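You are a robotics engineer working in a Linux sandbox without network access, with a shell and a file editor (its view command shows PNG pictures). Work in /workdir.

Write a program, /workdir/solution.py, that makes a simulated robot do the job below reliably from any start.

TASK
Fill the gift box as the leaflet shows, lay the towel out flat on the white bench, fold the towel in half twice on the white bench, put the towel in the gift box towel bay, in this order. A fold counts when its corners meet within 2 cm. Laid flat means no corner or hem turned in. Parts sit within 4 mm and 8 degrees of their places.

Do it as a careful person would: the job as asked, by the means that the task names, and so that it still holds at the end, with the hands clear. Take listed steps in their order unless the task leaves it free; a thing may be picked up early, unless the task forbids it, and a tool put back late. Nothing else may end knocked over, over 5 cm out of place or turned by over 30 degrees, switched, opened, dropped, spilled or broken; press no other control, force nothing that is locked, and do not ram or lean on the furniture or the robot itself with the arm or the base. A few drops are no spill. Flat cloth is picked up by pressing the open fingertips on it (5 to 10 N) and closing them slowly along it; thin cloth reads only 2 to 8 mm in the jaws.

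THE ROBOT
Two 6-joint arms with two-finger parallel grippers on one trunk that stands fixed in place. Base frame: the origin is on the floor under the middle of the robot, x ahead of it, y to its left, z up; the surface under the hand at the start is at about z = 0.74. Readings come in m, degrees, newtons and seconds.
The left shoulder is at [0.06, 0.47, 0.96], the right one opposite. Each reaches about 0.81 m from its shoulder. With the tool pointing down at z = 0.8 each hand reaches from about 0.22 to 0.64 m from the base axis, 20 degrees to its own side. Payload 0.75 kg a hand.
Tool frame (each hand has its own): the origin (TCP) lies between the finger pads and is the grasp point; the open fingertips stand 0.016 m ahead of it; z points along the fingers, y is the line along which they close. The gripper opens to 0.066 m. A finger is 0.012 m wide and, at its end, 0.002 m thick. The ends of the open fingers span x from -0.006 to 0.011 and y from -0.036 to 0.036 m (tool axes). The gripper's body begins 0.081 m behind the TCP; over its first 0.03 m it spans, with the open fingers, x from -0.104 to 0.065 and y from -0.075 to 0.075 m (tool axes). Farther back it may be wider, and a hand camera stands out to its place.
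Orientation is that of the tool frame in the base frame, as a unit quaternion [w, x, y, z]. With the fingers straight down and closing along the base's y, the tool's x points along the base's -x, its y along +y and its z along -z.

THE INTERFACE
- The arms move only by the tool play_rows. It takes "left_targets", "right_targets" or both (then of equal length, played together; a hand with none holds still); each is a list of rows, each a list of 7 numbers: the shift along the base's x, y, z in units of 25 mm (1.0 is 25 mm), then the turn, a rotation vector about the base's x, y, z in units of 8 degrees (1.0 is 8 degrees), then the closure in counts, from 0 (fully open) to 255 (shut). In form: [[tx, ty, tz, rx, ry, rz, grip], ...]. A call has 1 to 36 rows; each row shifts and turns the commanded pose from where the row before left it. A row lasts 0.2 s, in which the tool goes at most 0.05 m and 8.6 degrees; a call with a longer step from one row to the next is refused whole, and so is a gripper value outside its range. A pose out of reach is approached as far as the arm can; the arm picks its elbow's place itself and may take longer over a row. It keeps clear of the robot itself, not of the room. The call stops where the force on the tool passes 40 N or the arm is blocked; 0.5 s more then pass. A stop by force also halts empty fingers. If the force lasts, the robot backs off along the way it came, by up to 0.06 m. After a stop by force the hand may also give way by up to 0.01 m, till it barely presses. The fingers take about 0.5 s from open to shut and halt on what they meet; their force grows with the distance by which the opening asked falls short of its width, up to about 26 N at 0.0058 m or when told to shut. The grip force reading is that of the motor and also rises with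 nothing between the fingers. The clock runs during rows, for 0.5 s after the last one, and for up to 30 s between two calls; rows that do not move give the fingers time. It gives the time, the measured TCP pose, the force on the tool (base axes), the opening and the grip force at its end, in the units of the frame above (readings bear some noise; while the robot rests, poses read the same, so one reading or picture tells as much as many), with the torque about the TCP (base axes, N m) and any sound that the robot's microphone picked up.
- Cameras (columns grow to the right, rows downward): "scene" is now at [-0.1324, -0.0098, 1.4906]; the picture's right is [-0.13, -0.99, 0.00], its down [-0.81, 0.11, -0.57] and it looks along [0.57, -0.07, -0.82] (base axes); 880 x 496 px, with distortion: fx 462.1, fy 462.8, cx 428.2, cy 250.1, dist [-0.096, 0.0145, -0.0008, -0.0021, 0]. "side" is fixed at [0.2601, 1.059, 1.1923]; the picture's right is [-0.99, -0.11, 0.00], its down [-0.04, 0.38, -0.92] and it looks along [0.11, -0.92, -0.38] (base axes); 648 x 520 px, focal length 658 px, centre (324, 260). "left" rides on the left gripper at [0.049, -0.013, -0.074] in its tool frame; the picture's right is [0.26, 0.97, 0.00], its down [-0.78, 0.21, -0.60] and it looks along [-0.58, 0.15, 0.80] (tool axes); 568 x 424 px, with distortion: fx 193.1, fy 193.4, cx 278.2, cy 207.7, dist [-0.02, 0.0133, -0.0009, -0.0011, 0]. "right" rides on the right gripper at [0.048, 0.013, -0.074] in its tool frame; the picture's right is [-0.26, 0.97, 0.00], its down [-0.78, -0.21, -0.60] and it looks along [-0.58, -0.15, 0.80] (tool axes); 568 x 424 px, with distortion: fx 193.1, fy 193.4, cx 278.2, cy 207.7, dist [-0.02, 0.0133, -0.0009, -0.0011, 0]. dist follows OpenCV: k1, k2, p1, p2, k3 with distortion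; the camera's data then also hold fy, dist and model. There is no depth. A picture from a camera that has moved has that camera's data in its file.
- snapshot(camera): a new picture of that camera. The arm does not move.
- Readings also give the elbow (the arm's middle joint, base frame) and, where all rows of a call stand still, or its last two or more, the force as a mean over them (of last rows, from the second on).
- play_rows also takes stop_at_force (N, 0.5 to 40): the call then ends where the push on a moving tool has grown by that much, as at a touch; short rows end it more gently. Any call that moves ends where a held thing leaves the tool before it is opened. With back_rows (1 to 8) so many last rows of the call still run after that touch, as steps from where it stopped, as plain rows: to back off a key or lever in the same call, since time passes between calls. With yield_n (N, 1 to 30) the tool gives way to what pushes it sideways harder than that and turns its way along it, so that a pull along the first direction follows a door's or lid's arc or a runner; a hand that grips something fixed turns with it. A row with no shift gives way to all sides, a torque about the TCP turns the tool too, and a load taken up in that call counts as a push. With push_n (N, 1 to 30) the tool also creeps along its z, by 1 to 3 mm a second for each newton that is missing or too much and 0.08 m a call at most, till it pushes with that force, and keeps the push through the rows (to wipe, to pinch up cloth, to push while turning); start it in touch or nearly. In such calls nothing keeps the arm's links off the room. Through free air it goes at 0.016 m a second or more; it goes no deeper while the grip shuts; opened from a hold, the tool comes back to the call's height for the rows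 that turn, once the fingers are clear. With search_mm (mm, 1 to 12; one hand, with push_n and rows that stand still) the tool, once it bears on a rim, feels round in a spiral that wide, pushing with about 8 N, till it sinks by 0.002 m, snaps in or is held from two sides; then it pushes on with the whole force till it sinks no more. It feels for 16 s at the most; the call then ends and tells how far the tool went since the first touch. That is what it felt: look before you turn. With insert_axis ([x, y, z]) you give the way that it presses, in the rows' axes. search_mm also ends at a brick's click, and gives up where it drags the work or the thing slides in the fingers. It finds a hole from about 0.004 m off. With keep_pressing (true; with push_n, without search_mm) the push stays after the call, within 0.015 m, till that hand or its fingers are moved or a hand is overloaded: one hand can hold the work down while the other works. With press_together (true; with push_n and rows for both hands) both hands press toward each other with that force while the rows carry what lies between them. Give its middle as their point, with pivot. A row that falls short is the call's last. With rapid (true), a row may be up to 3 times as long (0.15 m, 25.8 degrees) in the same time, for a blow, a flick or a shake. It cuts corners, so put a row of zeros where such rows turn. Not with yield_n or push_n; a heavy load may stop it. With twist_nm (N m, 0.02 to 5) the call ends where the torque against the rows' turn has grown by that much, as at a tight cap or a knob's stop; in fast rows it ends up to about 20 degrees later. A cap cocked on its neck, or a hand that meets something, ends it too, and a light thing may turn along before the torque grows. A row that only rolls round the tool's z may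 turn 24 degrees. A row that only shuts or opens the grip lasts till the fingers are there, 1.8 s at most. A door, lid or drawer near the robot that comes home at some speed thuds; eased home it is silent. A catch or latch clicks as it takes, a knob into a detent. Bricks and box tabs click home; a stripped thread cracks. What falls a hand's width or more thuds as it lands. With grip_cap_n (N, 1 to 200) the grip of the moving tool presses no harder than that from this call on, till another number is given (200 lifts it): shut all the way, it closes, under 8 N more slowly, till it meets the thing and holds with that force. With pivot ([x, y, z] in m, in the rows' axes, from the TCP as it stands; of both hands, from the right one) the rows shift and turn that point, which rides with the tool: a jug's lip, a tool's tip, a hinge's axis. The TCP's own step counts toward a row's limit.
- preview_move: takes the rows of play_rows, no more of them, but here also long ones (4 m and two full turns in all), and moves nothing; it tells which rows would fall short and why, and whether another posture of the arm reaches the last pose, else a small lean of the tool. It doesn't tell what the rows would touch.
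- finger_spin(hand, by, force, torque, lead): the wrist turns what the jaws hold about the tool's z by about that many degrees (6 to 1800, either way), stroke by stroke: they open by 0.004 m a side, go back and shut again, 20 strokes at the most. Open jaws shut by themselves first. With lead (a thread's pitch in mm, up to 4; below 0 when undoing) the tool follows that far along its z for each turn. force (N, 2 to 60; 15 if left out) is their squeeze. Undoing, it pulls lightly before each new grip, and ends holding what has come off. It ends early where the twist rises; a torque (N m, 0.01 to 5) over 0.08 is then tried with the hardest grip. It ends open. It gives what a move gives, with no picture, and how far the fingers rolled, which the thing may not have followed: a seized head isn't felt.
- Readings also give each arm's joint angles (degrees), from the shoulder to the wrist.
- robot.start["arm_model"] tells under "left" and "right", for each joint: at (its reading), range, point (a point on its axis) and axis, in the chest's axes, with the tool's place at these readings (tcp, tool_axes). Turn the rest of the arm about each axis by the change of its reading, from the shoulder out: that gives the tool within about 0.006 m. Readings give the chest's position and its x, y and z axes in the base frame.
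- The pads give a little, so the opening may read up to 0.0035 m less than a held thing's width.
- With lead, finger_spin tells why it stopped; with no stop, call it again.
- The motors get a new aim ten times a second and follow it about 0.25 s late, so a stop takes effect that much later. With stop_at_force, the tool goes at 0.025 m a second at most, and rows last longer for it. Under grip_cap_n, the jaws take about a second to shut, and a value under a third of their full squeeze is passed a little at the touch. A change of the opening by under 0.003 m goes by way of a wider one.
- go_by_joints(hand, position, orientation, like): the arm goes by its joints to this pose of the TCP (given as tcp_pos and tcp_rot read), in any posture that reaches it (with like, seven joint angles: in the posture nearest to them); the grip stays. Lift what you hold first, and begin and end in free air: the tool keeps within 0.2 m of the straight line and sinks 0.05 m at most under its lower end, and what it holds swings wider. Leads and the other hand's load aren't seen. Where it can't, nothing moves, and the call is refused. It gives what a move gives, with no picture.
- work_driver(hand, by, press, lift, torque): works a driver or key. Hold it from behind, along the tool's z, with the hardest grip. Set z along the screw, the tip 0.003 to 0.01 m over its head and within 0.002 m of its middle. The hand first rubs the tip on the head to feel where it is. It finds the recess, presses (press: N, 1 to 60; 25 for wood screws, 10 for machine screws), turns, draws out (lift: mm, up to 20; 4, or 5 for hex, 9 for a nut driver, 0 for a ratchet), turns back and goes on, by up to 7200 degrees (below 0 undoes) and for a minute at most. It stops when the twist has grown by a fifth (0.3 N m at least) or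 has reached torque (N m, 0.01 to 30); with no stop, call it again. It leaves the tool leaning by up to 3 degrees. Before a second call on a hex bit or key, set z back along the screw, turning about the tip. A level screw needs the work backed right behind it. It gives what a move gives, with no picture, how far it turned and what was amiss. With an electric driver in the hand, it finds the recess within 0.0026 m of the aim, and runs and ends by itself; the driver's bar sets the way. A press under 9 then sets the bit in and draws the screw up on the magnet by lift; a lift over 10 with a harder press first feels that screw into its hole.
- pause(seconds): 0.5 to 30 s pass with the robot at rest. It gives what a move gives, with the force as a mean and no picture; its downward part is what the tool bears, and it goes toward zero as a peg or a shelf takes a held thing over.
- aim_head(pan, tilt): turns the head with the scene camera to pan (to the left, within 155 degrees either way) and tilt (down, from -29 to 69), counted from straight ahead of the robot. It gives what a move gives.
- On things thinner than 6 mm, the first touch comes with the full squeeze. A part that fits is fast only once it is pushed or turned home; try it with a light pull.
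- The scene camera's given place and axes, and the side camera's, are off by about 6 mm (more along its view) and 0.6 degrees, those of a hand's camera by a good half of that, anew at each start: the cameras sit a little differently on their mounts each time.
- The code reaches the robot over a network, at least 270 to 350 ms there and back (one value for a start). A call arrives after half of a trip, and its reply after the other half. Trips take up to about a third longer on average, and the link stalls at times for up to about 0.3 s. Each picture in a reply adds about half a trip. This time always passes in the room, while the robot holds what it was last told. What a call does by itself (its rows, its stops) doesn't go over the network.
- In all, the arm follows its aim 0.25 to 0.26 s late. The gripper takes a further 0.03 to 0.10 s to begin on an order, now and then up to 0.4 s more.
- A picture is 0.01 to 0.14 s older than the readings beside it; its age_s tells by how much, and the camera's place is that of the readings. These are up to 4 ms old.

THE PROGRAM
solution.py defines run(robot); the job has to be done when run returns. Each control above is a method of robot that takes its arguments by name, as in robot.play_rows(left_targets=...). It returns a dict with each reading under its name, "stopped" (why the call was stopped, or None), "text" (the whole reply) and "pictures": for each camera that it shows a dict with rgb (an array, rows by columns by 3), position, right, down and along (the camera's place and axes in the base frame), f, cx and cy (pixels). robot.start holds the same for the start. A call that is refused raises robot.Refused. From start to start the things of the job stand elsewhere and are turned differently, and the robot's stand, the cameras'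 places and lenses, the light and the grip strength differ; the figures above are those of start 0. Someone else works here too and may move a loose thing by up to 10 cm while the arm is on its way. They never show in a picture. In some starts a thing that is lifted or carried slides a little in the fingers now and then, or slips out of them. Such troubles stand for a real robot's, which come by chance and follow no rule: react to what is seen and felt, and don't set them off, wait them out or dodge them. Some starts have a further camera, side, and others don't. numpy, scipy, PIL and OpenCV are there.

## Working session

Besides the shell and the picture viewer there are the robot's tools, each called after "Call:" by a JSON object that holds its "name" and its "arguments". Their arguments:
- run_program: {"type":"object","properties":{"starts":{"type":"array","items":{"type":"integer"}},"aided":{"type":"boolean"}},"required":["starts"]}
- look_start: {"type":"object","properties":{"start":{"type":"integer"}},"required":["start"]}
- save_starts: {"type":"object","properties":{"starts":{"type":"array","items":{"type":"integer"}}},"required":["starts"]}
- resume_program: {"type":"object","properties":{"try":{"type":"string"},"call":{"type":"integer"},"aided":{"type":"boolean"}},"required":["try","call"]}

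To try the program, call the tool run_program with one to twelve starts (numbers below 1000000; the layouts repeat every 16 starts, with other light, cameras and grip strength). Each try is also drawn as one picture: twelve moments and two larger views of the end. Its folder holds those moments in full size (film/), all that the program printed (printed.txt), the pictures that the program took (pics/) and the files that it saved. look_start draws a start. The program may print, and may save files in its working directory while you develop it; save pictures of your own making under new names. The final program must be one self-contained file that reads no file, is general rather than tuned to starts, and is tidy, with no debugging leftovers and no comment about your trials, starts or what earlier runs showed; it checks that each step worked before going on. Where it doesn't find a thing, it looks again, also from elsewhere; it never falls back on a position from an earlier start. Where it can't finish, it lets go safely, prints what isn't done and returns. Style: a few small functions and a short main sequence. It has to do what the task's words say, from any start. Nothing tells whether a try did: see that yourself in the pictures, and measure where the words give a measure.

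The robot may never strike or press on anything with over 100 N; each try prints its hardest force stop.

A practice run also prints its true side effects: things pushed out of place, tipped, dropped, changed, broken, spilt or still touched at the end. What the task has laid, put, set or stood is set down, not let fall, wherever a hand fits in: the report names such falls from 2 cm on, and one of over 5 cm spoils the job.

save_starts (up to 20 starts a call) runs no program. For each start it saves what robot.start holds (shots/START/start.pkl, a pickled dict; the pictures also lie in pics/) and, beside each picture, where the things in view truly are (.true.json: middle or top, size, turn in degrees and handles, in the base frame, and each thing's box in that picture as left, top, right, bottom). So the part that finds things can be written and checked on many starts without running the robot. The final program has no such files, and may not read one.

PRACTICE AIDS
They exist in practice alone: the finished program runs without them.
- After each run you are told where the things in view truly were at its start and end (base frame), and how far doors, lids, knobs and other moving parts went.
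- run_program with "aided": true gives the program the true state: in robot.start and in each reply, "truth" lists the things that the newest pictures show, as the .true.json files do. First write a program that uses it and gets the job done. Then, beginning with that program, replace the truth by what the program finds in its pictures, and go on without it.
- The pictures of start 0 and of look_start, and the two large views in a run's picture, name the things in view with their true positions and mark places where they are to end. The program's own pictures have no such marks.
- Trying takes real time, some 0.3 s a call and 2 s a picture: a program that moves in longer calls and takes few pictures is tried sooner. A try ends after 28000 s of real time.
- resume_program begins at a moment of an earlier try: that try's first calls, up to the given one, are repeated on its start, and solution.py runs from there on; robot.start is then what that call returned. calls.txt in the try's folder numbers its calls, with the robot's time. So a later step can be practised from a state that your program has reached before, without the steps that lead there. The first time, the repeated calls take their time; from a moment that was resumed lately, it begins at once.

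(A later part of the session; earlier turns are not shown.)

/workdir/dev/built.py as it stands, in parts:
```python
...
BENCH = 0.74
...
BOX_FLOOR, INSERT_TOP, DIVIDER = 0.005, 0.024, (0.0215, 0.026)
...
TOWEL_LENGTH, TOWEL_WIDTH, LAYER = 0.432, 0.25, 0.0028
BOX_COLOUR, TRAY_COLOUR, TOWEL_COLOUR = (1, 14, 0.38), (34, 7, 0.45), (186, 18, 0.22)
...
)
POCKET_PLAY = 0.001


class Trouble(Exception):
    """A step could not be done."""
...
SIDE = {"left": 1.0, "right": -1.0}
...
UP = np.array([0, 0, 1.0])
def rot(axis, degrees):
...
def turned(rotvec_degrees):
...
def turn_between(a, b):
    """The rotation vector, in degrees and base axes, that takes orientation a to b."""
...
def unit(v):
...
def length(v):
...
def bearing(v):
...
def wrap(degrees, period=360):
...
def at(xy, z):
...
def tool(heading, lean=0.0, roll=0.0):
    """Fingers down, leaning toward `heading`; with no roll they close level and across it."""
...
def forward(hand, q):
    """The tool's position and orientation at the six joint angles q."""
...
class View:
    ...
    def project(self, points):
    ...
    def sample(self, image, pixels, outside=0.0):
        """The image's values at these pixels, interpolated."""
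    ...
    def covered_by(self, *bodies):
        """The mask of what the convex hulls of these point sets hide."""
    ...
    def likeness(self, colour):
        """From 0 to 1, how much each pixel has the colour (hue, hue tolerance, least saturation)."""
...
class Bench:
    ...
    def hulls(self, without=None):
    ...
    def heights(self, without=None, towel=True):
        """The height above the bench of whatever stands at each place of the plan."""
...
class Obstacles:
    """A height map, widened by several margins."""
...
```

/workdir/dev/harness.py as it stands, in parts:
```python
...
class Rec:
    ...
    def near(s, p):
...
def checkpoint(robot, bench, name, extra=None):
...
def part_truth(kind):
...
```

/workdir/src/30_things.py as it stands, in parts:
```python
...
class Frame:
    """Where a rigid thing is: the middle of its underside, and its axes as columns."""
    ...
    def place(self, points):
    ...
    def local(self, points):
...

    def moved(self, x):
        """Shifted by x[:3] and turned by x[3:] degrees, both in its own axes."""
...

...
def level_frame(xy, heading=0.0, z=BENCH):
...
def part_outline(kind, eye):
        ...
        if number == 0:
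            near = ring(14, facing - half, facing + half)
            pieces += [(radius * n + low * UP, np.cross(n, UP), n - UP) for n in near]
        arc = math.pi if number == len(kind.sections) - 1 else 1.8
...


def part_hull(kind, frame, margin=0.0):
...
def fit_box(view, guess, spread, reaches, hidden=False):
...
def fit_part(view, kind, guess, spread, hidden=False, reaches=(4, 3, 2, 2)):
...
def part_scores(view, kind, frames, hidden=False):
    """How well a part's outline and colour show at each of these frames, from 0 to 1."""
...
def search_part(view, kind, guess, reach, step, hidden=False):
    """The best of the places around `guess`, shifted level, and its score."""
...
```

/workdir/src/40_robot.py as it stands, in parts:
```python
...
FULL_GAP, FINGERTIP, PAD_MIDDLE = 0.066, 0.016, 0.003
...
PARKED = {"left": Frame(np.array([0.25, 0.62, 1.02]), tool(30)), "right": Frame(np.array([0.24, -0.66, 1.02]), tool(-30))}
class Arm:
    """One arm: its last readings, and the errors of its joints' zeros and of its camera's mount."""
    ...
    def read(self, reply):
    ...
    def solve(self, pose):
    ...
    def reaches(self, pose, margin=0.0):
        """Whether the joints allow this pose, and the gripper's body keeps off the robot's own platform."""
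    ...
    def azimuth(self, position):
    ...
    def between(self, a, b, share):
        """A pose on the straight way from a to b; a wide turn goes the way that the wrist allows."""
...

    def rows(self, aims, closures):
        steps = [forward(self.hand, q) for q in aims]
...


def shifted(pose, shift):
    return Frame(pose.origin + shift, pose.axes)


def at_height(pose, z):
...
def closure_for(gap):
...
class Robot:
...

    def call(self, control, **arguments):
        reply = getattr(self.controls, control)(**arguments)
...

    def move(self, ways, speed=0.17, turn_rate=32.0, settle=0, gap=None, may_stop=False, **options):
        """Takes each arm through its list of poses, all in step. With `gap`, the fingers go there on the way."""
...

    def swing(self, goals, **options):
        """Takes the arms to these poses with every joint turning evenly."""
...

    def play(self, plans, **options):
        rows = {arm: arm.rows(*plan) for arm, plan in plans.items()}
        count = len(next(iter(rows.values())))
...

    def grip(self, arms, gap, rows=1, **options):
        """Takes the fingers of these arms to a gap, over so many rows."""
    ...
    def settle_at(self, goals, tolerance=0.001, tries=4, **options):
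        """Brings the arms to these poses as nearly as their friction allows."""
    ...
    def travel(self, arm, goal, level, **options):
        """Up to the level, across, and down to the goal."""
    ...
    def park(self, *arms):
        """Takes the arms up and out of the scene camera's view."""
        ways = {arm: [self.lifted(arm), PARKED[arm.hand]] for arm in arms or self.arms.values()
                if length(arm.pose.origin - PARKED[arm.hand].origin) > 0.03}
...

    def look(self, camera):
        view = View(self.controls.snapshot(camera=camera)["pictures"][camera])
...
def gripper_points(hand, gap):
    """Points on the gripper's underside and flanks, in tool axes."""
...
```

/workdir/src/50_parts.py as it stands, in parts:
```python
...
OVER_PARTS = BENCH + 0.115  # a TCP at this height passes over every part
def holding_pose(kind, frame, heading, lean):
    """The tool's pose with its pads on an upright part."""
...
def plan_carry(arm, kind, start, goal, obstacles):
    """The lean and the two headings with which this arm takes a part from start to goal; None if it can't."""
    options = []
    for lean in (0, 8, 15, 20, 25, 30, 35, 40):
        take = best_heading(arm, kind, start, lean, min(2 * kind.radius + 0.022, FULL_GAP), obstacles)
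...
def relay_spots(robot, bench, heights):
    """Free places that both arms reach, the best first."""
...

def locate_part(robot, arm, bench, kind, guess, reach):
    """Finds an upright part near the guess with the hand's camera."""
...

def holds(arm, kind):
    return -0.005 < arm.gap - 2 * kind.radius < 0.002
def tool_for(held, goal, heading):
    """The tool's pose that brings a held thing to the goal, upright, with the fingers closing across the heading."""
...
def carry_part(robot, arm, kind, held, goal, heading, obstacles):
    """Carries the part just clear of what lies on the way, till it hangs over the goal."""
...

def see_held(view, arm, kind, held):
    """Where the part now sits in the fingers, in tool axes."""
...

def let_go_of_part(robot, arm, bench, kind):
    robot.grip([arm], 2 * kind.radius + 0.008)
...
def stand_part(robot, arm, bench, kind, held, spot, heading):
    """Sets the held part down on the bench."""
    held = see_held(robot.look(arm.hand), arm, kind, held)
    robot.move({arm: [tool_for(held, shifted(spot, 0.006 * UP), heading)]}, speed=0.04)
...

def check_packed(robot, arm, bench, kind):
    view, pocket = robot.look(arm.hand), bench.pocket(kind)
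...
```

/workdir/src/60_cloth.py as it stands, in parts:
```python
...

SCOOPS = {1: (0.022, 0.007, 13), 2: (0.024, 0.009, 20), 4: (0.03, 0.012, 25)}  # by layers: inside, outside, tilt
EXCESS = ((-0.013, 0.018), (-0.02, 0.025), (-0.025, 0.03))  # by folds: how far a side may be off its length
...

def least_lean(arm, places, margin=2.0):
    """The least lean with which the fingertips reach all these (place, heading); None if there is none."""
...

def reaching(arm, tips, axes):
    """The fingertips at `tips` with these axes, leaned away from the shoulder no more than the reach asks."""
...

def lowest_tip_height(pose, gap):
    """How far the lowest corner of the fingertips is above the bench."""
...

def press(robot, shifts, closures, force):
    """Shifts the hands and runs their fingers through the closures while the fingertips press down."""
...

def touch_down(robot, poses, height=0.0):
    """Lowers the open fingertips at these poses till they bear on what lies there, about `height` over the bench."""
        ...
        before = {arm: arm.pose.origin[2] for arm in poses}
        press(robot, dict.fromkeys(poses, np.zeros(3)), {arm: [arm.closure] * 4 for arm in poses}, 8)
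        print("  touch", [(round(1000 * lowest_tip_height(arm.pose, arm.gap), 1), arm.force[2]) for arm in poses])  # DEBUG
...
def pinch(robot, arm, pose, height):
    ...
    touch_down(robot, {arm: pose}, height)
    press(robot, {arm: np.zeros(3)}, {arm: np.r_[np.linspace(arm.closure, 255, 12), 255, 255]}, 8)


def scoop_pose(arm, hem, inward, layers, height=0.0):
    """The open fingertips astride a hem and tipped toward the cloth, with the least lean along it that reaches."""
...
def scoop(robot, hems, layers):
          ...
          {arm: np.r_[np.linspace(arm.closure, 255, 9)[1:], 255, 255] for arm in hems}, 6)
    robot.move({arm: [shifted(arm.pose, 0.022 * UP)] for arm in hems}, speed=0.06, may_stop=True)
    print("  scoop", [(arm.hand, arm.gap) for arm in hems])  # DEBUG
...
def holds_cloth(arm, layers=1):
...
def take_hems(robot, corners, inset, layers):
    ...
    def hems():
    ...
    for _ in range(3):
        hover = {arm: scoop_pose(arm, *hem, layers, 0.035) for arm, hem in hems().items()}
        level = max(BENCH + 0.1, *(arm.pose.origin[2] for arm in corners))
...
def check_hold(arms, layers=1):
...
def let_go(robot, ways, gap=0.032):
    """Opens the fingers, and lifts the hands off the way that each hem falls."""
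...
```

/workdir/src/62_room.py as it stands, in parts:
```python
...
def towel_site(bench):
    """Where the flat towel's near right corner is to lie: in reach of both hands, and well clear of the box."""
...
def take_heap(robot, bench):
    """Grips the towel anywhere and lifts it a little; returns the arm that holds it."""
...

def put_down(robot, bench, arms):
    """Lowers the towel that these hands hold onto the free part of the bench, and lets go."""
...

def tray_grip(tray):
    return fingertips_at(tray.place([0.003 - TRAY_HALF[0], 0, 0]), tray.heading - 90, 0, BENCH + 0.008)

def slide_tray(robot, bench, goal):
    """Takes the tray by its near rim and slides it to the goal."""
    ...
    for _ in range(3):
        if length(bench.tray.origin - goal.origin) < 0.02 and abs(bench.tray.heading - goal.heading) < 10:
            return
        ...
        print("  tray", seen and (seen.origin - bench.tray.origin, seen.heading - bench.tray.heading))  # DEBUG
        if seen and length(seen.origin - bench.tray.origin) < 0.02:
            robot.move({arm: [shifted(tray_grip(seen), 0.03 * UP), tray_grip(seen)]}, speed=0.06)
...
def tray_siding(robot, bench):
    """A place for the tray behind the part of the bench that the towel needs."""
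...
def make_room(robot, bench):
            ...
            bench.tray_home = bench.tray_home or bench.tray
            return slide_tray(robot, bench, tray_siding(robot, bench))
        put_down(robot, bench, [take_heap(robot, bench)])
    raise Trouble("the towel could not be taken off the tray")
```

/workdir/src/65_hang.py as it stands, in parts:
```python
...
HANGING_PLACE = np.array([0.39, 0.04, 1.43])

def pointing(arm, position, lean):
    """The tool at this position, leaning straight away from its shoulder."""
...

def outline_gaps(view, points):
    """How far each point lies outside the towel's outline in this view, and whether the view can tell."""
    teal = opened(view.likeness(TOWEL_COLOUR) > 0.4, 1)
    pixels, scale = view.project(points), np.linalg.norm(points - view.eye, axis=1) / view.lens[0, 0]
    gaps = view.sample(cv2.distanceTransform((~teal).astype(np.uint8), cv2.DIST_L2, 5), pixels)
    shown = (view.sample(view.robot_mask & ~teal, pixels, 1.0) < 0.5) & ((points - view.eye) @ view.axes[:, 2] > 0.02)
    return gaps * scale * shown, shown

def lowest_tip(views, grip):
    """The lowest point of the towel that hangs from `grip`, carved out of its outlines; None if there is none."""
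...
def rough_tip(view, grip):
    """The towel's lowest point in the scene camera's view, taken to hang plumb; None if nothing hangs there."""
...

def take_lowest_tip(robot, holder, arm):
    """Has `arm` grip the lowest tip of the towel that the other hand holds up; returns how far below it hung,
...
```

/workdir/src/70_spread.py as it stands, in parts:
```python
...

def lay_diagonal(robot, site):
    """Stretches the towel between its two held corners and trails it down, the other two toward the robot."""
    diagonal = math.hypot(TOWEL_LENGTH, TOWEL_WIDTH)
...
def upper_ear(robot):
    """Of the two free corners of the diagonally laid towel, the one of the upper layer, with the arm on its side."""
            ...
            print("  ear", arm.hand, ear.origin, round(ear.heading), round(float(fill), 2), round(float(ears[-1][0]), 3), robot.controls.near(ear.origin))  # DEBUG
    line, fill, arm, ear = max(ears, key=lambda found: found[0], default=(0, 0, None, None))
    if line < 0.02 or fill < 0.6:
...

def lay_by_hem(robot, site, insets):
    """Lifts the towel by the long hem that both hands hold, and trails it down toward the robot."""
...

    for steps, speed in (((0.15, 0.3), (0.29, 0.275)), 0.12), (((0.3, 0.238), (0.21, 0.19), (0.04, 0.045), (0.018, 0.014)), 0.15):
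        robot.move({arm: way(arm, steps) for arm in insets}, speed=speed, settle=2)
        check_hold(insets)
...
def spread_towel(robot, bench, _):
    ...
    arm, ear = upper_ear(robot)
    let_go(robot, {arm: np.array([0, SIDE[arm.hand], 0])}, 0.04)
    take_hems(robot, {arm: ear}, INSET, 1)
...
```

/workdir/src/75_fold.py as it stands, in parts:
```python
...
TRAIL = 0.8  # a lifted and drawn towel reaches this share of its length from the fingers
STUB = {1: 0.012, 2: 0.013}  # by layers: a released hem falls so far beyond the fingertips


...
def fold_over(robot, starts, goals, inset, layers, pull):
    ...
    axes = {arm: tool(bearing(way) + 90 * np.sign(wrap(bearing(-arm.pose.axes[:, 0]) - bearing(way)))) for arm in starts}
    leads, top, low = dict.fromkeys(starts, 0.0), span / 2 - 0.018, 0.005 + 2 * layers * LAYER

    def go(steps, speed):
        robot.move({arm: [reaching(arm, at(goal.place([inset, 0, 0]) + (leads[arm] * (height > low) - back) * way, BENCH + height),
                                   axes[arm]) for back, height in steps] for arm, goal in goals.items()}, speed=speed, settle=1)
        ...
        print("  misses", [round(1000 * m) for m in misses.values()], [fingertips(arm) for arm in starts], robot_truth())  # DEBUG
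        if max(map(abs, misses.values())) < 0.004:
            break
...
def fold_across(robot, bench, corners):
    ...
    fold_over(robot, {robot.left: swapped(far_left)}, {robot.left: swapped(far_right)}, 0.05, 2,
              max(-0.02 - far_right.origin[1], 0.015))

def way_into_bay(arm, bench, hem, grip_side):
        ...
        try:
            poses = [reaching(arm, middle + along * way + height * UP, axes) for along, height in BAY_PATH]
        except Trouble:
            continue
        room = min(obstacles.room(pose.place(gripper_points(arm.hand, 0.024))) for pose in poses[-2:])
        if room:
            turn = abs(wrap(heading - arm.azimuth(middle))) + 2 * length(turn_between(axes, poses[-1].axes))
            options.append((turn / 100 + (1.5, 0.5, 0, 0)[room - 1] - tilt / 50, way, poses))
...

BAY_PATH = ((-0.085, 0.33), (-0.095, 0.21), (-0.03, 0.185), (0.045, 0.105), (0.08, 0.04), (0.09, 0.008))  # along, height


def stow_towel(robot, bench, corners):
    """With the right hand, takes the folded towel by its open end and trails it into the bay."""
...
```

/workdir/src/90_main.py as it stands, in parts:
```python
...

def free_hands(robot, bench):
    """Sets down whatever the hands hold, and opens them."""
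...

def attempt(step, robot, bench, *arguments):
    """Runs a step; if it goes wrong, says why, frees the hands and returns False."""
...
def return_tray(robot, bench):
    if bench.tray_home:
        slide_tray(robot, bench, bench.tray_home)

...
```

```bash
cd /workdir; cp -r src src_040; python3 - <<'E'
import re
def sub(path, old, new):
    s=open(path).read(); assert s.count(old)==1,(path,old,s.count(old)); open(path,'w').write(s.replace(old,new))
def cut(path, a, b, new):
    s=open(path).read(); i=s.index(a); j=s.index(b,i) if b else len(s); open(path,'w').write(s[:i]+new+s[j:])
sub('src/05_job.py','POCKET_PLAY = 0.001\n','POCKET_PLAY, FOOT_ROUNDING = 0.001, 0.0017\n')
sub('src/30_things.py','pieces += [(radius * n + low * UP, np.cross(n, UP), n - UP) for n in near]','pieces += [((radius - FOOT_ROUNDING) * n + low * UP, np.cross(n, UP), n - UP) for n in near]')
sub('src/30_things.py','''    def moved(self, x):''','''    def carry(self, frame):
        """A frame given in this one's axes, in the base's."""
        return Frame(self.place(frame.origin), self.axes @ frame.axes)

    def relate(self, frame):
        """A frame given in the base's axes, in this one's."""
        return Frame(self.local(frame.origin), self.axes.T @ frame.axes)

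    def moved(self, x):''')
p='src/50_parts.py'
sub(p,'(0, 8, 15, 20, 25, 30, 35, 40):','(0, 8, 15, 20, 25, 30, 35, 40, 46, 52, 58):')
cut(p,'def locate_part','def holds(','''def locate_part(robot, arm, kind, guess, reach, spread):
    """Finds an upright part near the guess with the hand's camera."""
    view = robot.look(arm.hand)
    frame, score = search_part(view, kind, guess, reach, 0.001 + reach / 30, view.robot_mask)
    frame, share, _ = fit_part(view, kind, frame, spread, view.robot_mask)
    print("  located", kind.name, (frame.origin - guess.origin) * 1000, round(score, 2), round(share, 2))  # DEBUG
    if score < 0.3 or share < 0.2:
        raise Trouble(f"the {kind.name} is not where it was seen")
    return frame


def centred(kind, held):
    """How a part that stands so between the open fingers sits once they have shut on it, in tool axes."""
    axis = unit(held.axes[:, 2] * [1, 0, 1])
    return Frame(held.place([0, 0, kind.held_at]) * [1, 0, 1] - kind.held_at * axis,
                 np.array([np.cross([0, 1, 0], axis), [0, 1, 0], axis]).T)


def pick_part(robot, arm, bench, kind, heading, lean):
    """Grips an upright part; returns its frame in tool axes."""
    frame, gap = bench.parts[kind], min(2 * kind.radius + 0.022, FULL_GAP)
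    robot.travel(arm, at_height(holding_pose(kind, frame, heading, lean), OVER_PARTS), OVER_PARTS + 0.02, settle=1, gap=gap)
    frame = locate_part(robot, arm, kind, frame, 0.015, (0.002, 0.002, 0.0007, 0.3, 0.3, 1e-3))
    frame = bench.parts[kind] = level_frame(frame.origin)
    goal = holding_pose(kind, frame, heading, lean)
    robot.move({arm: [at_height(goal, arm.pose.origin[2] - 0.004), goal]}, speed=0.06)
    robot.settle_at({arm: goal}, 0.0015, 2)
    frame = locate_part(robot, arm, kind, frame, 0.006, (0.002, 0.002, 0.003, 1, 1, 1e-3))
    robot.settle_at({arm: holding_pose(kind, frame, heading, lean)}, 0.002, 2)
    held = centred(kind, arm.pose.relate(frame))
    robot.grip([arm], 0.0, rows=3)
    if not holds(arm, kind):
        raise Trouble(f"the fingers missed the {kind.name}")
    bench.in_hand = arm, kind, held, bench.parts.pop(kind), heading
    return held


''')
cut(p,'def see_held','def let_go_of_part','''def fingers_before(view, kind):
    return view.robot_mask if kind.colour is None else view.robot_mask & (view.likeness(kind.colour) < 0.3)


def refit_held(view, arm, kind, held):
    """The held part's frame in tool axes, brought a little nearer to what the view shows."""
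    spread = (0.0005, 0.0005, 0.0005, 0.4, 0.4, 1e-3)
    return arm.pose.relate(fit_part(view, kind, arm.pose.carry(held), spread, fingers_before(view, kind), (2, 2))[0])


def after_sliding(view, arm, kind, held):
    """The part's new frame in tool axes if it has plainly slid or swung in the fingers, else the old one."""
    pose, hidden, frames = arm.pose, fingers_before(view, kind), []
    guess = pose.carry(refit_held(view, arm, kind, held))
    pivot = guess.place([0, 0, kind.held_at])
    for swing, along, across in itertools.product((-24, -16, -8, 0, 8, 16, 24), np.arange(-0.014, 0.005, 0.002),
                                                  np.arange(-0.006, 0.007, 0.002)):
        turn = turned(swing * pose.axes[:, 1])
        frames.append(Frame(pivot + turn @ (guess.origin - pivot) + along * UP + across * pose.axes[:, 0], turn @ guess.axes))
    frames.insert(len(frames) // 2, guess)
    best = frames[int(np.argmax(part_scores(view, kind, frames, hidden)))]
    slid = fit_part(view, kind, best, (0.002, 0.002, 0.0015, 2, 2, 1e-3), hidden)[0]
    before, after = (part_scores(view, kind, [frame], hidden)[0] for frame in (guess, slid))
    print("  held", (slid.origin - guess.origin) * 1000, turn_between(guess.axes, slid.axes), round(before, 2), round(after, 2), "SLID" * bool(after > before + 0.08), part_truth(kind))  # DEBUG
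    return pose.relate(slid) if after > before + 0.08 else held


def see_box(view, bench, hulls):
    """The box as this view shows it."""
    hidden, guess = view.covered_by(*bench.hulls(), *hulls), level_frame(bench.box.origin, bench.box.heading)
    box, share, edges = fit_box(view, guess, (0.004, 0.004, 0.003, 0.7, 0.7, 1.5), (8, 6, 4, 3, 2), hidden)
    print("  box", (box.origin - bench.box.origin) * 1000, turn_between(bench.box.axes, box.axes), round(share, 2), len(edges[0]))  # DEBUG
    if share < 0.5 or len(edges[0]) < 25:
        raise Trouble("the gift box is not where it was seen")
    return box


def line_up(robot, arm, bench, kind, held, heading, aside):
    """Brings the part's foot just over its pocket by the hand's camera; returns the part's frame in tool axes."""
    bias = np.zeros(3)
    for look in range(7):
        view = robot.look(arm.hand)
        held = after_sliding(view, arm, kind, held)
        seen = refit_held(view, arm, kind, held)
        bench.box = see_box(view, bench, [part_hull(kind, arm.pose.carry(seen), 0.002)])
        goal = shifted(bench.pocket(kind), rot("z", heading) @ at(aside, 0))
        off = goal.local(arm.pose.place(seen.origin))
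        print("  off", off * 1000)  # DEBUG
        if length(off[:2]) < 0.0012 + 0.0002 * look and POCKET_DEPTH < off[2] < POCKET_DEPTH + 0.009:
            break
        for _ in range(3):
            robot.move({arm: [tool_for(seen, goal.moved(np.r_[bias + (POCKET_DEPTH + height) * UP, 0, 0, 0]), heading)
                              for height in (0.016, 0.005)]}, speed=0.04)
            off = goal.local(arm.pose.place(seen.origin)) * [1, 1, 0]
            print("    came", off * 1000)  # DEBUG
            if length(off) < 0.001:
                break
            bias = np.clip(bias - 0.6 * off, -0.003, 0.003)
    return held, seen


def lower_part(robot, arm, pocket, held):
    """Lowers the part in small steps, pressing on nothing; tells whether it got to the pocket's floor."""
    start = arm.pose
    first = pocket.local(start.place(held.origin))[2]
    for height in np.r_[POCKET_DEPTH + np.arange(0.001, -0.007, -0.0015), np.arange(0.009, -0.003, -0.0035)]:
        robot.move({arm: [shifted(start, (height - first) * pocket.axes[:, 2])]}, speed=0.02)
        reached = pocket.local(arm.pose.place(held.origin))
        print("  step", round(height * 1000, 1), reached * 1000, arm.force)  # DEBUG
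        if reached[2] > height + 0.0028:
            break
    return reached[2] < 0.006


def insert_part(robot, arm, bench, kind, held, heading):
    """Puts the held part in its pocket; where it meets the rim, lifts it and tries again a little aside."""
    for aside in 0.002 * np.array([(0, 0), (0, 0), (1, 0), (-1, 0), (0, 1), (0, -1)]):
        held, seen = line_up(robot, arm, bench, kind, held, heading, aside)
        if lower_part(robot, arm, bench.pocket(kind), seen):
            return
        below = bench.pocket(kind).local(arm.pose.place(seen.origin))[2]
        robot.move({arm: [shifted(arm.pose, (POCKET_DEPTH + 0.014 - below) * UP)]}, speed=0.04)
    raise Trouble(f"the {kind.name} does not go into its pocket")


''')
sub(p,'held = see_held(robot.look(arm.hand), arm, kind, held)','held = after_sliding(robot.look(arm.hand), arm, kind, held)')
cut(p,'def check_packed',None,'''def in_pocket(view, bench, kind):
    """Whether this view shows the part down in its pocket."""
    pocket = bench.pocket(kind)
    nearer = [hull for hull in bench.hulls(kind) if length(hull.mean(0) - view.eye) < length(pocket.origin - view.eye)]
    hidden = fingers_before(view, kind) | view.covered_by(*nearer)
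    down, up = (search_part(view, kind, shifted(pocket, z * UP), 0.003, 0.001, hidden)[1] for z in (0, POCKET_DEPTH))
    print("  packed", kind.name, round(down, 2), round(up, 2), part_truth(kind))  # DEBUG
    return down > max(up, 0.3)


def relay_part(robot, bench, kind, obstacles):
    """Stands a part at a place from which the right hand can take it to its pocket."""
    for arm, spot in itertools.product((robot.left, robot.right), relay_spots(robot, bench, bench.heights(kind))):
        way = plan_carry(arm, kind, bench.parts[kind], spot, obstacles)
        if way and plan_carry(robot.right, kind, spot, bench.pocket(kind), obstacles):
            robot.park(robot.other(arm))
            held = pick_part(robot, arm, bench, kind, way[1], way[0])
            carry_part(robot, arm, kind, held, shifted(spot, 0.015 * UP), way[2], obstacles)
            stand_part(robot, arm, bench, kind, held, spot, way[2])
            return robot.park(robot.left)
    raise Trouble(f"neither hand has a way to take the {kind.name}")


def pack_part(robot, bench, kind):
    arm, obstacles = robot.right, Obstacles(bench.heights(kind))
    if kind not in bench.parts:
        raise Trouble(f"the {kind.name} is not to be seen")
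    way = plan_carry(arm, kind, bench.parts[kind], bench.pocket(kind), obstacles)
    if way is None:
        relay_part(robot, bench, kind, obstacles)
        way = plan_carry(arm, kind, bench.parts[kind], bench.pocket(kind), obstacles)
    if way is None:
        raise Trouble(f"the right hand has no way to take the {kind.name}")
    lean, take, put = way
    print(kind.name, way)  # DEBUG
    held = pick_part(robot, arm, bench, kind, take, lean)
    carry_part(robot, arm, kind, held, shifted(bench.pocket(kind), 0.036 * UP), put, obstacles)
    insert_part(robot, arm, bench, kind, held, put)
    let_go_of_part(robot, arm, bench, kind)
    in_pocket(robot.look(arm.hand), bench, kind)
    bench.packed.add(kind)


''')
sub('src/05_job.py','POCKET_PLAY, FOOT_ROUNDING = 0.001, 0.0017\n','POCKET_DEPTH, POCKET_PLAY, FOOT_ROUNDING = INSERT_TOP - BOX_FLOOR, 0.001, 0.0017\n')
p='src/40_robot.py'
sub(p,'''    def call(self, control''','''    def other(self, arm):
        return self.left if arm is self.right else self.right

    def call(self, control''')
E
cd dev; cat > t21.py <<'E'
from lib import *
arm=Arm.__new__(Arm); arm.hand='right'; worst=[]
rng=np.random.default_rng(0); bad=0;n=0
while n<1500:
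    pose=Frame(np.array([rng.uniform(0.22,0.7),rng.uniform(-0.6,0.25),rng.choice([0.88,0.95,1.2,1.4])]),np.eye(3))
    lean=rng.choice([0,15,30,50,72,92]); pose.axes=tool(arm.azimuth(pose.origin)+rng.uniform(-1,1)*(110 if lean<40 else 45),lean)
    if not arm.reaches(pose,1): continue
    n+=1
    P=[Frame(*forward('right',q)) for q in np.linspace(arm.solve(pose),arm.solve(PARKED['right']),25)]
    z=np.array([p.place(gripper_points('right',0.066))[:,2].min() for p in P])
    ok=all(arm.reaches(p,-2.4) for p in P)
    ok2=all(arm.reaches(arm.between(pose,PARKED['right'],s),-2.4) for s in np.linspace(0.2,1,15))
    worst.append((z.min()-min(z[0],0.87),ok,ok2,lean,*pose.origin))
w=np.array(worst); print(np.percentile(w[:,0],[0,1,5,20]),w[:,1].mean(),w[:,2].mean()); print(w[np.argsort(w[:,0])[:8]])
E
python3 t21.py
```

```text
[-0.013 -0.     0.     0.   ] 0.9993333333333333 0.9966666666666667
[[-0.013  1.     1.    92.     0.343 -0.547  0.95 ]
 [-0.011  1.     1.    72.     0.346 -0.541  0.88 ]
 [-0.008  1.     1.    92.     0.407 -0.459  0.88 ]
 [-0.008  1.     1.    92.     0.424 -0.417  0.88 ]
 [-0.007  1.     1.    92.     0.367 -0.298  0.88 ]
 [-0.003  1.     0.    72.     0.294 -0.265  0.88 ]
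 [-0.003  1.     1.    92.     0.373 -0.555  0.95 ]
 [-0.002  1.     1.    92.     0.325 -0.254  0.95 ]]
```

```bash
cd /workdir; cat > dev/ed.py <<'E'
def sub(path, old, new):
    s=open(path).read(); assert s.count(old)==1,(path,old,s.count(old)); open(path,'w').write(s.replace(old,new))
def cut(path, a, b, new):
    s=open(path).read(); i=s.index(a); j=s.index(b,i) if b else len(s); open(path,'w').write(s[:i]+new+s[j:])
E
PYTHONPATH=dev python3 - <<'E'
from ed import *
p='src/40_robot.py'
cut(p,'    def rows(self, aims','def shifted','''    def arc(self, start, goal):
        """Poses from start to goal with every joint turning evenly."""
        return [Frame(*forward(self.hand, q)) for q in np.linspace(self.solve(start), self.solve(goal), 13)]


def rows_through(poses, closures):
    return [[*((b.origin - a.origin) / 0.025).tolist(), *(turn_between(a.axes, b.axes) / 8).tolist(), int(closure)]
            for a, b, closure in zip(poses, poses[1:], closures)]


def fingertips(arm):
    return arm.pose.place([PAD_MIDDLE, 0, FINGERTIP])


def with_fingertips(tips, axes):
    return Frame(tips - axes @ [PAD_MIDDLE, 0, FINGERTIP], axes)


def reaching(arm, tips, axes):
    """The fingertips at `tips` with these axes, leaned away from the shoulder no more than the reach asks."""
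    hinge = rot("z", arm.azimuth(tips) - 90)[:, 0]
    poses = (with_fingertips(tips, turned(lean * hinge) @ axes) for lean in range(0, 121, 3))
    return next((pose for pose in poses if arm.reaches(pose, 2.5)), with_fingertips(tips, axes))


def raised(arm, z):
    """The tool where it is, with the fingertips no lower than z."""
    return reaching(arm, at(fingertips(arm), max(fingertips(arm)[2], z)), arm.pose.axes)


''')
cut(p,'    def swing(','    def play(','''    def swing(self, goals, level=BENCH, **options):
        """Lifts the fingertips to the level, and takes the arms to these poses with every joint turning evenly."""
        self.move({arm: arm.arc(raised(arm, level), goal) for arm, goal in goals.items()}, **options)

''')
sub(p,'rows = {arm: arm.rows(*plan) for arm, plan in plans.items()}','''rows = {arm: rows_through([Frame(*forward(arm.hand, q)) for q in aims], closures)
                for arm, (aims, closures) in plans.items()}''')
cut(p,'        ways = {arm: [self.lifted','    def look(','''        goals = {arm: PARKED[arm.hand] for arm in arms or self.arms.values()
                 if length(arm.pose.origin - PARKED[arm.hand].origin) > 0.03}
        if goals:
            self.swing(goals, BENCH + 0.125, speed=0.2)

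''')
p='src/60_cloth.py'
cut(p,'SCOOPS =','def least_lean','''SCOOPS = {  # by layers: how far the fingertips start inside and outside a hem, and their first and last tilt
    1: (0.022, 0.007, 13, 13), 2: (0.024, 0.009, 20, 25), 4: (0.03, 0.012, 20, 36)}
EXCESS = ((-0.013, 0.018), (-0.02, 0.025), (-0.025, 0.03))  # by folds: how far a side may be off its length
INSET = 0.025  # a single hem is held this far from its corner


def fingertips_at(xy, heading, lean, z=BENCH):
    return with_fingertips(at(xy, z), tool(heading, lean))


''')
cut(p,'def reaching','def lowest_tip_height','')
cut(p,'def press(','def touch_down','''def press(robot, ways, closures, force):
    """Takes the hands along their ways and the fingers through the closures while the fingertips press down."""
    robot.call("play_rows", push_n=force, **{
        arm.hand + "_targets": rows_through(way + way[-1:] * len(closures), closures) for arm, way in ways.items()})
    for arm in ways:
        arm.closure, arm.aim = closures[-1], None


''')
sub(p,"press(robot, dict.fromkeys(poses, np.zeros(3)), {arm: [arm.closure] * 4 for arm in poses}, 8)","press(robot, {arm: [arm.pose] for arm in poses}, [max(arm.closure for arm in poses)] * 4, 8)")
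sub(p,"press(robot, {arm: np.zeros(3)}, {arm: np.r_[np.linspace(arm.closure, 255, 12), 255, 255]}, 8)","press(robot, {arm: [arm.pose]}, [*np.linspace(arm.closure, 255, 12), 255, 255], 8)")
cut(p,'def scoop_pose(','    robot.move({arm: [shifted(arm.pose, 0.022','''def scoop_way(arm, hem, inward, layers, height=0.0):
    """The tool's poses while the fingers shut from astride a hem: the inner tip stays, the outer keeps on the bench."""
    inside, outside, first, last = SCOOPS[layers]
    shares = np.linspace(0, 1, int((inside + outside) / 0.0035) + 1)
    heading = arm.azimuth(hem) + wrap(bearing(inward) + 90 - arm.azimuth(hem), 180)
    for more, lean in itertools.product((0, 6, -6, 12), range(0, 37, 3)):
        way = []
        for gap, tilt in zip((1 - shares) * (inside + outside), first + more + shares * (last - first)):
            rise = max(gap * math.sin(math.radians(tilt)), 0.0018 * layers + 0.001)
            way.append(with_fingertips(at(hem + inward * (inside - gap / 2), BENCH + height + rise / 2),
                                       turned(tilt * np.cross(inward, UP)) @ tool(heading, lean)))
        if arm.reaches(way[0], 1.5) and arm.reaches(way[-1], 1.5):
            return way
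    raise Trouble(f"the towel lies out of the {arm.hand} arm's reach")


def scoop(robot, hems, layers):
    """Takes hems, given as (point, inward): one fingertip pins the cloth, the other slides under its edge."""
    ways = {arm: scoop_way(arm, *hem, layers) for arm, hem in hems.items()}
    touch_down(robot, {arm: way[0] for arm, way in ways.items()})
    steps = len(next(iter(ways.values())))
    press(robot, ways, [*np.linspace(closure_for(sum(SCOOPS[layers][:2])), 255, steps), 255, 255], 6)
''')
sub(p,"hover = {arm: scoop_pose(arm, *hem, layers, 0.035) for","hover = {arm: scoop_way(arm, *hem, layers, 0.037)[0] for")
p='src/62_room.py'
cut(p,'def put_down','def tray_grip','''def put_down(robot, bench, arm):
    """Lowers the towel that this hand holds onto the free part of the bench, and lets go."""
    spot = towel_site(bench) + [0.11, 0.12, 0]
    way = [reaching(arm, at(spot, BENCH + z), tool(arm.azimuth(spot))) for z in (0.36, 0.2, 0.04)]
    robot.swing({arm: way[0]}, BENCH + 0.34, speed=0.14)
    robot.move({arm: way[1:]}, speed=0.14, may_stop=True)
    robot.grip([arm], FULL_GAP)


''')
sub(p,"put_down(robot, bench, [take_heap(robot, bench)])","put_down(robot, bench, take_heap(robot, bench))")
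sub(p,"goal.origin) < 0.02 and abs(bench.tray.heading - goal.heading) < 10:","goal.origin) < tolerance and abs(wrap(bench.tray.heading - goal.heading, 180)) < 10:")
sub(p,"def slide_tray(robot, bench, goal):","def slide_tray(robot, bench, goal, tolerance):")
sub(p,"if seen and length(seen.origin - bench.tray.origin) < 0.02:","if seen and length(seen.origin - bench.tray.origin) < 0.04:")
sub(p,"tray_siding(robot, bench))","tray_siding(robot, bench), 0.04)")
p='src/65_hang.py'
cut(p,'def pointing','def outline_gaps','''def pointing(arm, position, lean, turn=0.0):
    """The tool at this position, leaning away from its shoulder, or by `turn` to the side of that."""
    return Frame(np.array(position, float), tool(arm.azimuth(np.array(position)) + turn * SIDE[arm.hand], lean))


def steepest(arm, position, turn=0.0):
    """The tool at this position, as nearly upright as the arm allows."""
    poses = [pointing(arm, position, lean, turn) for lean in range(0, 131, 5)]
    return next((pose for pose in poses if arm.reaches(pose, 4)), poses[-1])


''')
sub(p,'''    pixels, scale = view.project(points), np.linalg.norm(points - view.eye, axis=1) / view.lens[0, 0]
    gaps = view.sample(cv2.distanceTransform((~teal).astype(np.uint8), cv2.DIST_L2, 5), pixels)
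''','''    pixels, away = view.project(points), np.linalg.norm(points - view.eye, axis=1)
    gaps = view.sample(cv2.distanceTransform((~teal).astype(np.uint8), cv2.DIST_L2, 5), pixels) * away / view.lens[0, 0]
''')
sub(p,"    return gaps * scale * shown, shown","    doubt = 0.02 * np.maximum(away - 0.12, 0)\n    return np.maximum(gaps - doubt, 0) * shown, shown")
cut(p,'def take_lowest_tip',None,'''def tip_width(view, tip):
    """How many millimetres wide the towel shows in this view a little above its tip."""
    line = tip + 0.025 * UP + np.arange(-0.05, 0.05, 0.001)[:, None] * unit(np.cross(tip - view.eye, UP))
    return view.sample(view.likeness(TOWEL_COLOUR), view.project(line)).sum()


def look_at_tip(robot, arm, grip):
    """Looks at the hanging towel's lowest tip from two sides; returns it, the views and the side that is edge on."""
    views, turns = [robot.look("scene")], (-35, 28)
    tip = rough_tip(views[0], grip)
    if tip is None:
        raise Trouble("the towel slipped out of the fingers")
    for turn in turns:
        pose = pointing(arm, at(grip, max(tip[2] + 0.02, BENCH + 0.2)), 72, turn)
        robot.swing({arm: shifted(pose, -0.16 * unit(at(pose.axes[:, 2], 0)))}, gap=FULL_GAP)
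        views.append(robot.look(arm.hand))
        found = lowest_tip(views, grip)
        tip = tip if found is None else found
        print("  tip", found, robot.controls.near(tip))  # DEBUG
    print("  widths", [tip_width(view, tip) for view in views[1:]])  # DEBUG
    return tip, views, turns[np.argmin([tip_width(view, tip) for view in views[1:]])]


def take_lowest_tip(robot, arm, grip, misses):
    """Has the arm grip the lowest tip of the towel that hangs from `grip`; tells whether it did."""
    def behind(back):
        pose = pointing(arm, tip + min(0.014 + 0.005 * misses, 0.028) * UP, lean, turn)
        return shifted(pose, -back * pose.axes[:, 2])

    tip, views, edge_on = look_at_tip(robot, arm, grip)
    for turn, lean in itertools.product((edge_on, edge_on / 2, 0), (92, 82, 72)):
        if all(arm.reaches(behind(back), 3) for back in (0.11, -0.02)):
            break
    else:
        return False
    for back in (0.09, 0.035):
        robot.move({arm: [behind(back)]}, speed=0.1)
        views.append(robot.look(arm.hand))
        found = lowest_tip(views, grip)
        tip = tip if found is None else found
        print("  tip", found, robot.controls.near(tip))  # DEBUG
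    robot.move({arm: [behind(-0.011 if misses else -0.006)]}, speed=0.05)
    robot.grip([arm], 0.0, rows=4)
    print("  took", arm.gap, length(grip - arm.pose.origin), turn, lean, robot.other(arm).gap)  # DEBUG
    if not holds_cloth(arm):
        robot.grip([arm], FULL_GAP)
        robot.move({arm: [behind(0.11)]}, speed=0.1)
        return False
    return True


def hand_over(robot, giver, taker):
    """Lets the towel go with one hand, and hangs it up with the other."""
    level = max(taker.pose.origin[2], 1.14)
    robot.move({taker: [pointing(taker, (0.39, 0.04 + 0.04 * SIDE[taker.hand], level), 60)],
                giver: [pointing(giver, (0.39, 0.04 + 0.06 * SIDE[giver.hand], level), 60)]}, speed=0.14)
    robot.grip([giver], FULL_GAP)
    away = pointing(giver, (0.33, 0.04 + 0.22 * SIDE[giver.hand], level + 0.03), 40)
    robot.move({giver: [away, away], taker: [taker.pose, steepest(taker, HANGING_PLACE)]}, speed=0.14, settle=4)


def take_diagonal(robot, holder):
    """Goes from any grip on the towel to one by two opposite corners: the lowest tip is always a corner."""
    robot.move({holder: [steepest(holder, at(HANGING_PLACE, z)) for z in (1.1, HANGING_PLACE[2])]}, speed=0.14, settle=4)
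    by_corner, misses = False, 0
    for _ in range(14):
        check_hold([holder])
        taker = robot.other(holder)
        if not take_lowest_tip(robot, taker, holder.pose.origin, misses):
            misses += 1
            robot.swing({holder: steepest(holder, HANGING_PLACE, (0, 35, -35)[misses % 3])}, turn_rate=20, settle=4)
        elif by_corner and length(holder.pose.origin - taker.pose.origin) > TOWEL_LENGTH - 0.004:
            return
        else:
            hand_over(robot, holder, taker)
            holder, by_corner, misses = taker, True, 0
    raise Trouble("two opposite corners of the towel could not be found")


''')
p='src/70_spread.py'
cut(p,'    line, fill, arm, ear = max(ears','def lay_by_hem','''    whole = [ear for ear in ears if ear[1] > 0.7]
    if whole and (max(ear[0] for ear in whole) > 0.02 or len(whole) == 1 and max(ear[0] for ear in ears) < 0.02):
        return max(whole, key=lambda ear: ear[0])[2:]
    return None


''')
sub(p,"for steps, speed in (((0.15, 0.3), (0.29, 0.275)), 0.12), (((0.3, 0.238), (0.21, 0.19), (0.04, 0.045), (0.018, 0.014)), 0.15):\n        robot.move({arm: way(arm, steps) for arm in insets}, speed=speed, settle=2)",
"""for steps in ((0.15, 0.32), (0.33, 0.32)), ((0.315, 0.265), (0.235, 0.225), (0.16, 0.16), (0.04, 0.045), (0.018, 0.014)):
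        robot.move({arm: way(arm, steps) for arm in insets}, speed=0.13, settle=3)""")
cut(p,'    lay_diagonal(robot, site)\n    checkpoint','    let_go(robot, {arm: np.array([0, SIDE','''    for _ in range(3):
        lay_diagonal(robot, site)
        checkpoint(robot, bench, "crown")  # DEBUG
        if found := upper_ear(robot):
            break
    else:
        raise Trouble("the towel's upper corner is not to be seen")
    arm, ear = found
''')
p='src/75_fold.py'
sub(p,"STUB = {1: 0.012, 2: 0.013}  # by layers: a released hem falls so far beyond the fingertips\n","""STUB = {1: 0.012, 2: 0.011}  # by layers: a released hem falls so far beyond the fingertips
ASIDE = {1: (0, -0.004, 0), 2: (0.004, 0, 0)}  # by layers: makes up for the outer layer's longer way round the folds
BAY_PATH = ((-0.085, 0.33), (-0.095, 0.21), (-0.03, 0.185), (0.045, 0.105), (0.08, 0.04), (0.09, 0.008))  # along, height
""")
sub(p,"BAY_PATH = ((-0.085, 0.33), (-0.095, 0.21), (-0.03, 0.185), (0.045, 0.105), (0.08, 0.04), (0.09, 0.008))  # along, height\n\n\ndef stow","def stow")
sub(p,"dict.fromkeys(starts, 0.0), span","dict.fromkeys(starts, 0.003), span")
sub(p,"at(goal.place([inset, 0, 0]) + (leads","at(goal.place([inset, 0, 0]) + ASIDE[layers] + (leads")
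sub(p,"misses.values())) < 0.004:","misses.values())) < 0.0048:")
sub(p,"max(-0.02 - far_right.origin[1], 0.015))","max(towel_site(bench)[1] + 0.1 - far_right.origin[1], 0.015))")
sub(p,'''        try:
            poses = [reaching(arm, middle + along * way + height * UP, axes) for along, height in BAY_PATH]
        except Trouble:
            continue
''','''        poses = [reaching(arm, middle + along * way + height * UP, axes) for along, height in BAY_PATH]
''')
sub(p,"        if room:\n            turn = abs(wrap(heading","        if room and all(arm.reaches(pose) for pose in poses):\n            turn = abs(wrap(heading")
p='src/90_main.py'
cut(p,'def free_hands','def attempt','''def lower_towel(robot, bench):
    """Puts the towel down with the hand that holds it highest; the other hand lets go and gets out of the way."""
    arm = max(robot.arms.values(), key=lambda arm: (arm.closure == 255, holds_cloth(arm), fingertips(arm)[2]))
    if arm.closure == 255 and fingertips(arm)[2] > BENCH + 0.05:
        robot.grip([robot.other(arm)], FULL_GAP)
        robot.park(robot.other(arm))
        put_down(robot, bench, arm)


def free_hands(robot, bench):
    """Sets down whatever the hands hold, and opens them."""
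    try:
        (return_part if bench.in_hand else lower_towel)(robot, bench)
    except (Trouble, robot.controls.Refused) as trouble:
        print("While freeing the hands:", trouble)
    bench.in_hand = None
    for arm in robot.arms.values():
        if arm.closure == 255:
            robot.grip([arm], min(arm.gap + 0.02, FULL_GAP))


''')
sub(p,"slide_tray(robot, bench, bench.tray_home)","slide_tray(robot, bench, bench.tray_home, 0.02)")
E
grep -hE "STEP|misses|corners|in bay" runs/040_start{1,2,9}/printed.txt | cut -c1-150 | sed 's/\[array.*//' ; cd dev; cat > t22.py <<'E'
from lib import *
for h in SIDE:
    arm=Arm.__new__(Arm); arm.hand=h
    for t in (0,35,-35):
        p=steepest(arm,HANGING_PLACE,t); print(h,t,np.degrees(np.arccos(-p.axes[2,2])).round(),arm.solve(p).round())
    for t in (-35,28):
        for z in (0.96,1.15):
            p=pointing(arm,at(HANGING_PLACE,z),72,t); p=shifted(p,-0.16*unit(at(p.axes[:,2],0))); print('  view',t,arm.reaches(p,3),p.origin,arm.solve(p).round())
        p=pointing(arm,at(HANGING_PLACE,0.95),92,t); print('  grab',arm.reaches(p,3),arm.solve(p).round(),arm.solve(shifted(p,-0.11*p.axes[:,2])).round())
E
python3 t22.py
```

```text
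STEP spread_towel
STEP spread_towel
  corners [[0.546, 0.387], [0.546, -0.059], [0.286, -0.058], [0.29, 0.381]] [1.0, 1.0, 1.0, 1.0] 0 [14. 10.  7.  6.]
STEP fold_lengthwise
  misses [5, -1] 
  misses [4, 0] 
  corners [[0.417, 0.389], [0.437, -0.06], [0.305, -0.058], [0.284, 0.378]] [1.0, 1.0, 1.0, 1.0] 0 [18.  7.  4.  9.]
STEP fold_across
  misses [11] 
  misses [11] 
  misses [9] 
  misses [2] 
  corners [[0.447, 0.187], [0.447, -0.041], [0.309, -0.039], [0.301, 0.177]] [1.0, 0.94, 0.98, 0.99] 0 [11. 14.  0. 21.]
STEP stow_towel
  in bay -0.15038563829108084 0.021905853518596217 -0.1151164673616822 0.11012093499248986 [0.169 0.228] ([[0.527, -0.261, 0.767], [0.543, -0.257, 0.7
STEP spread_towel
STEP spread_towel
  corners [[0.513, 0.386], [0.533, -0.065], [0.297, -0.066], [0.29, 0.375]] [1.0, 1.0, 1.0, 1.0] 0 [ 19. -14.   9. -27.]
STEP spread_towel
STEP spread_towel
  corners [[0.543, 0.377], [0.521, -0.066], [0.27, -0.058], [0.285, 0.369]] [1.0, 1.0, 1.0, 1.0] 0 [12.  2. -5.  7.]
STEP fold_lengthwise
  misses [5, 6] 
  misses [5, 3] 
  misses [2, 2] 
  corners [[0.417, 0.345], [0.402, -0.101], [0.268, -0.094], [0.29, 0.351]] [1.0, 1.0, 1.0, 1.0] 0 [14.  9. 14.  2.]
STEP fold_across
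  misses [7] 
  misses [5] 
  misses [4] 
  corners [[0.426, 0.204], [0.406, -0.017], [0.274, -0.006], [0.283, 0.208]] [1.0, 1.0, 1.0, 0.99] 0 [ 6.  7. -1. 18.]
STEP stow_towel
  in bay -0.14406497589719525 0.008205781974686873 -0.11439170597982543 0.11300114019876643 [0.149 0.226] ([[0.569, -0.265, 0.747], [0.418, -0.22, 0.7
STEP spread_towel
  corners [[0.528, 0.408], [0.544, -0.034], [0.287, -0.03], [0.28, 0.401]] [1.0, 1.0, 1.0, 1.0] 0 [11.  6. -2. -1.]
STEP fold_lengthwise
  misses [2, 7] 
  misses [3, 4] 
  misses [1, 4] 
  corners [[0.426, 0.418], [0.442, -0.023], [0.309, -0.026], [0.295, 0.414]] [1.0, 1.0, 1.0, 1.0] 0 [10.  8.  8.  6.]
STEP fold_across
  misses [5] 
  misses [10] 
  misses [4] 
  corners [[0.458, 0.191], [0.442, -0.048], [0.31, -0.053], [0.299, 0.16]] [1.0, 1.0, 1.0, 0.96] 24 [24.  7. -3. 37.]
STEP spread_towel
  corners [[0.558, 0.406], [0.514, -0.033], [0.293, -0.023], [0.296, 0.412]] [1.0, 1.0, 1.0, 1.0] 0 [  9. -28.   3.  12.]
STEP spread_towel
  corners [[0.556, 0.408], [0.543, -0.032], [0.288, -0.024], [0.301, 0.409]] [1.0, 1.0, 1.0, 1.0] 0 [8. 5. 1. 5.]
STEP fold_lengthwise
  misses [4, 2] 
  corners [[0.445, 0.402], [0.43, -0.04], [0.302, -0.027], [0.319, 0.41]] [1.0, 1.0, 1.0, 1.0] 0 [10.  4.  5.  2.]
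STEP fold_across
  misses [6] 
  misses [3] 
  corners [[0.46, 0.195], [0.433, -0.027], [0.304, -0.011], [0.319, 0.201]] [1.0, 1.0, 1.0, 1.0] 0 [ 7.  6. -3. 16.]
STEP stow_towel
left 0 85.0 [52. 13. 32. -0. 49.  0.]
left 35 95.0 [ 69.  23.  26. -66.  59.  43.]
left -35 95.0 [ 36.  23.  26.  66.  59. -43.]
  view -35 True [0.383 0.2   0.96 ] [  14.   12.  125.   89.   66. -134.]
  view -35 True [0.383 0.2   1.15 ] [ 14.  -6. 106.  74.  71. -95.]
  grab True [ 36.  33. 110. -57. -70.  31.] [  21.   27.  123.  111.   80. -153.]
  view 28 True [0.244 0.106 0.96 ] [ 88.   6. 134. -99.  59. 138.]
  view 28 True [0.244 0.106 1.15 ] [ 88. -13. 114. -75.  62.  92.]
  grab True [ 67.  31. 114.  47. -67. -25.] [ 81.  24. 131.  58. -78. -21.]
right 0 100.0 [57. 23. 30.  0. 27. -0.]
right 35 120.0 [  69.   35.   23. -100.   40.   75.]
right -35 120.0 [ 45.  35.  23. 100.  40. -75.]
  view -35 True [ 0.396 -0.12   0.96 ] [  25.   19.  113.   91.   61. -129.]
  view -35 True [ 0.396 -0.12   1.15 ] [ 25.   4.  94.  74.  66. -91.]
  grab True [ 43.  40.  93. -58. -63.  38.] [  30.   33.  110.  114.   75. -147.]
  view 28 True [ 0.25  -0.038  0.96 ] [  86.   14.  122. -101.   54.  134.]
  view 28 True [ 0.25  -0.038  1.15 ] [ 86.  -3. 103. -75.  56.  90.]
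  grab True [ 69.  38.  98.  48. -60. -31.] [ 81.  30. 117.  55. -72. -27.]
```

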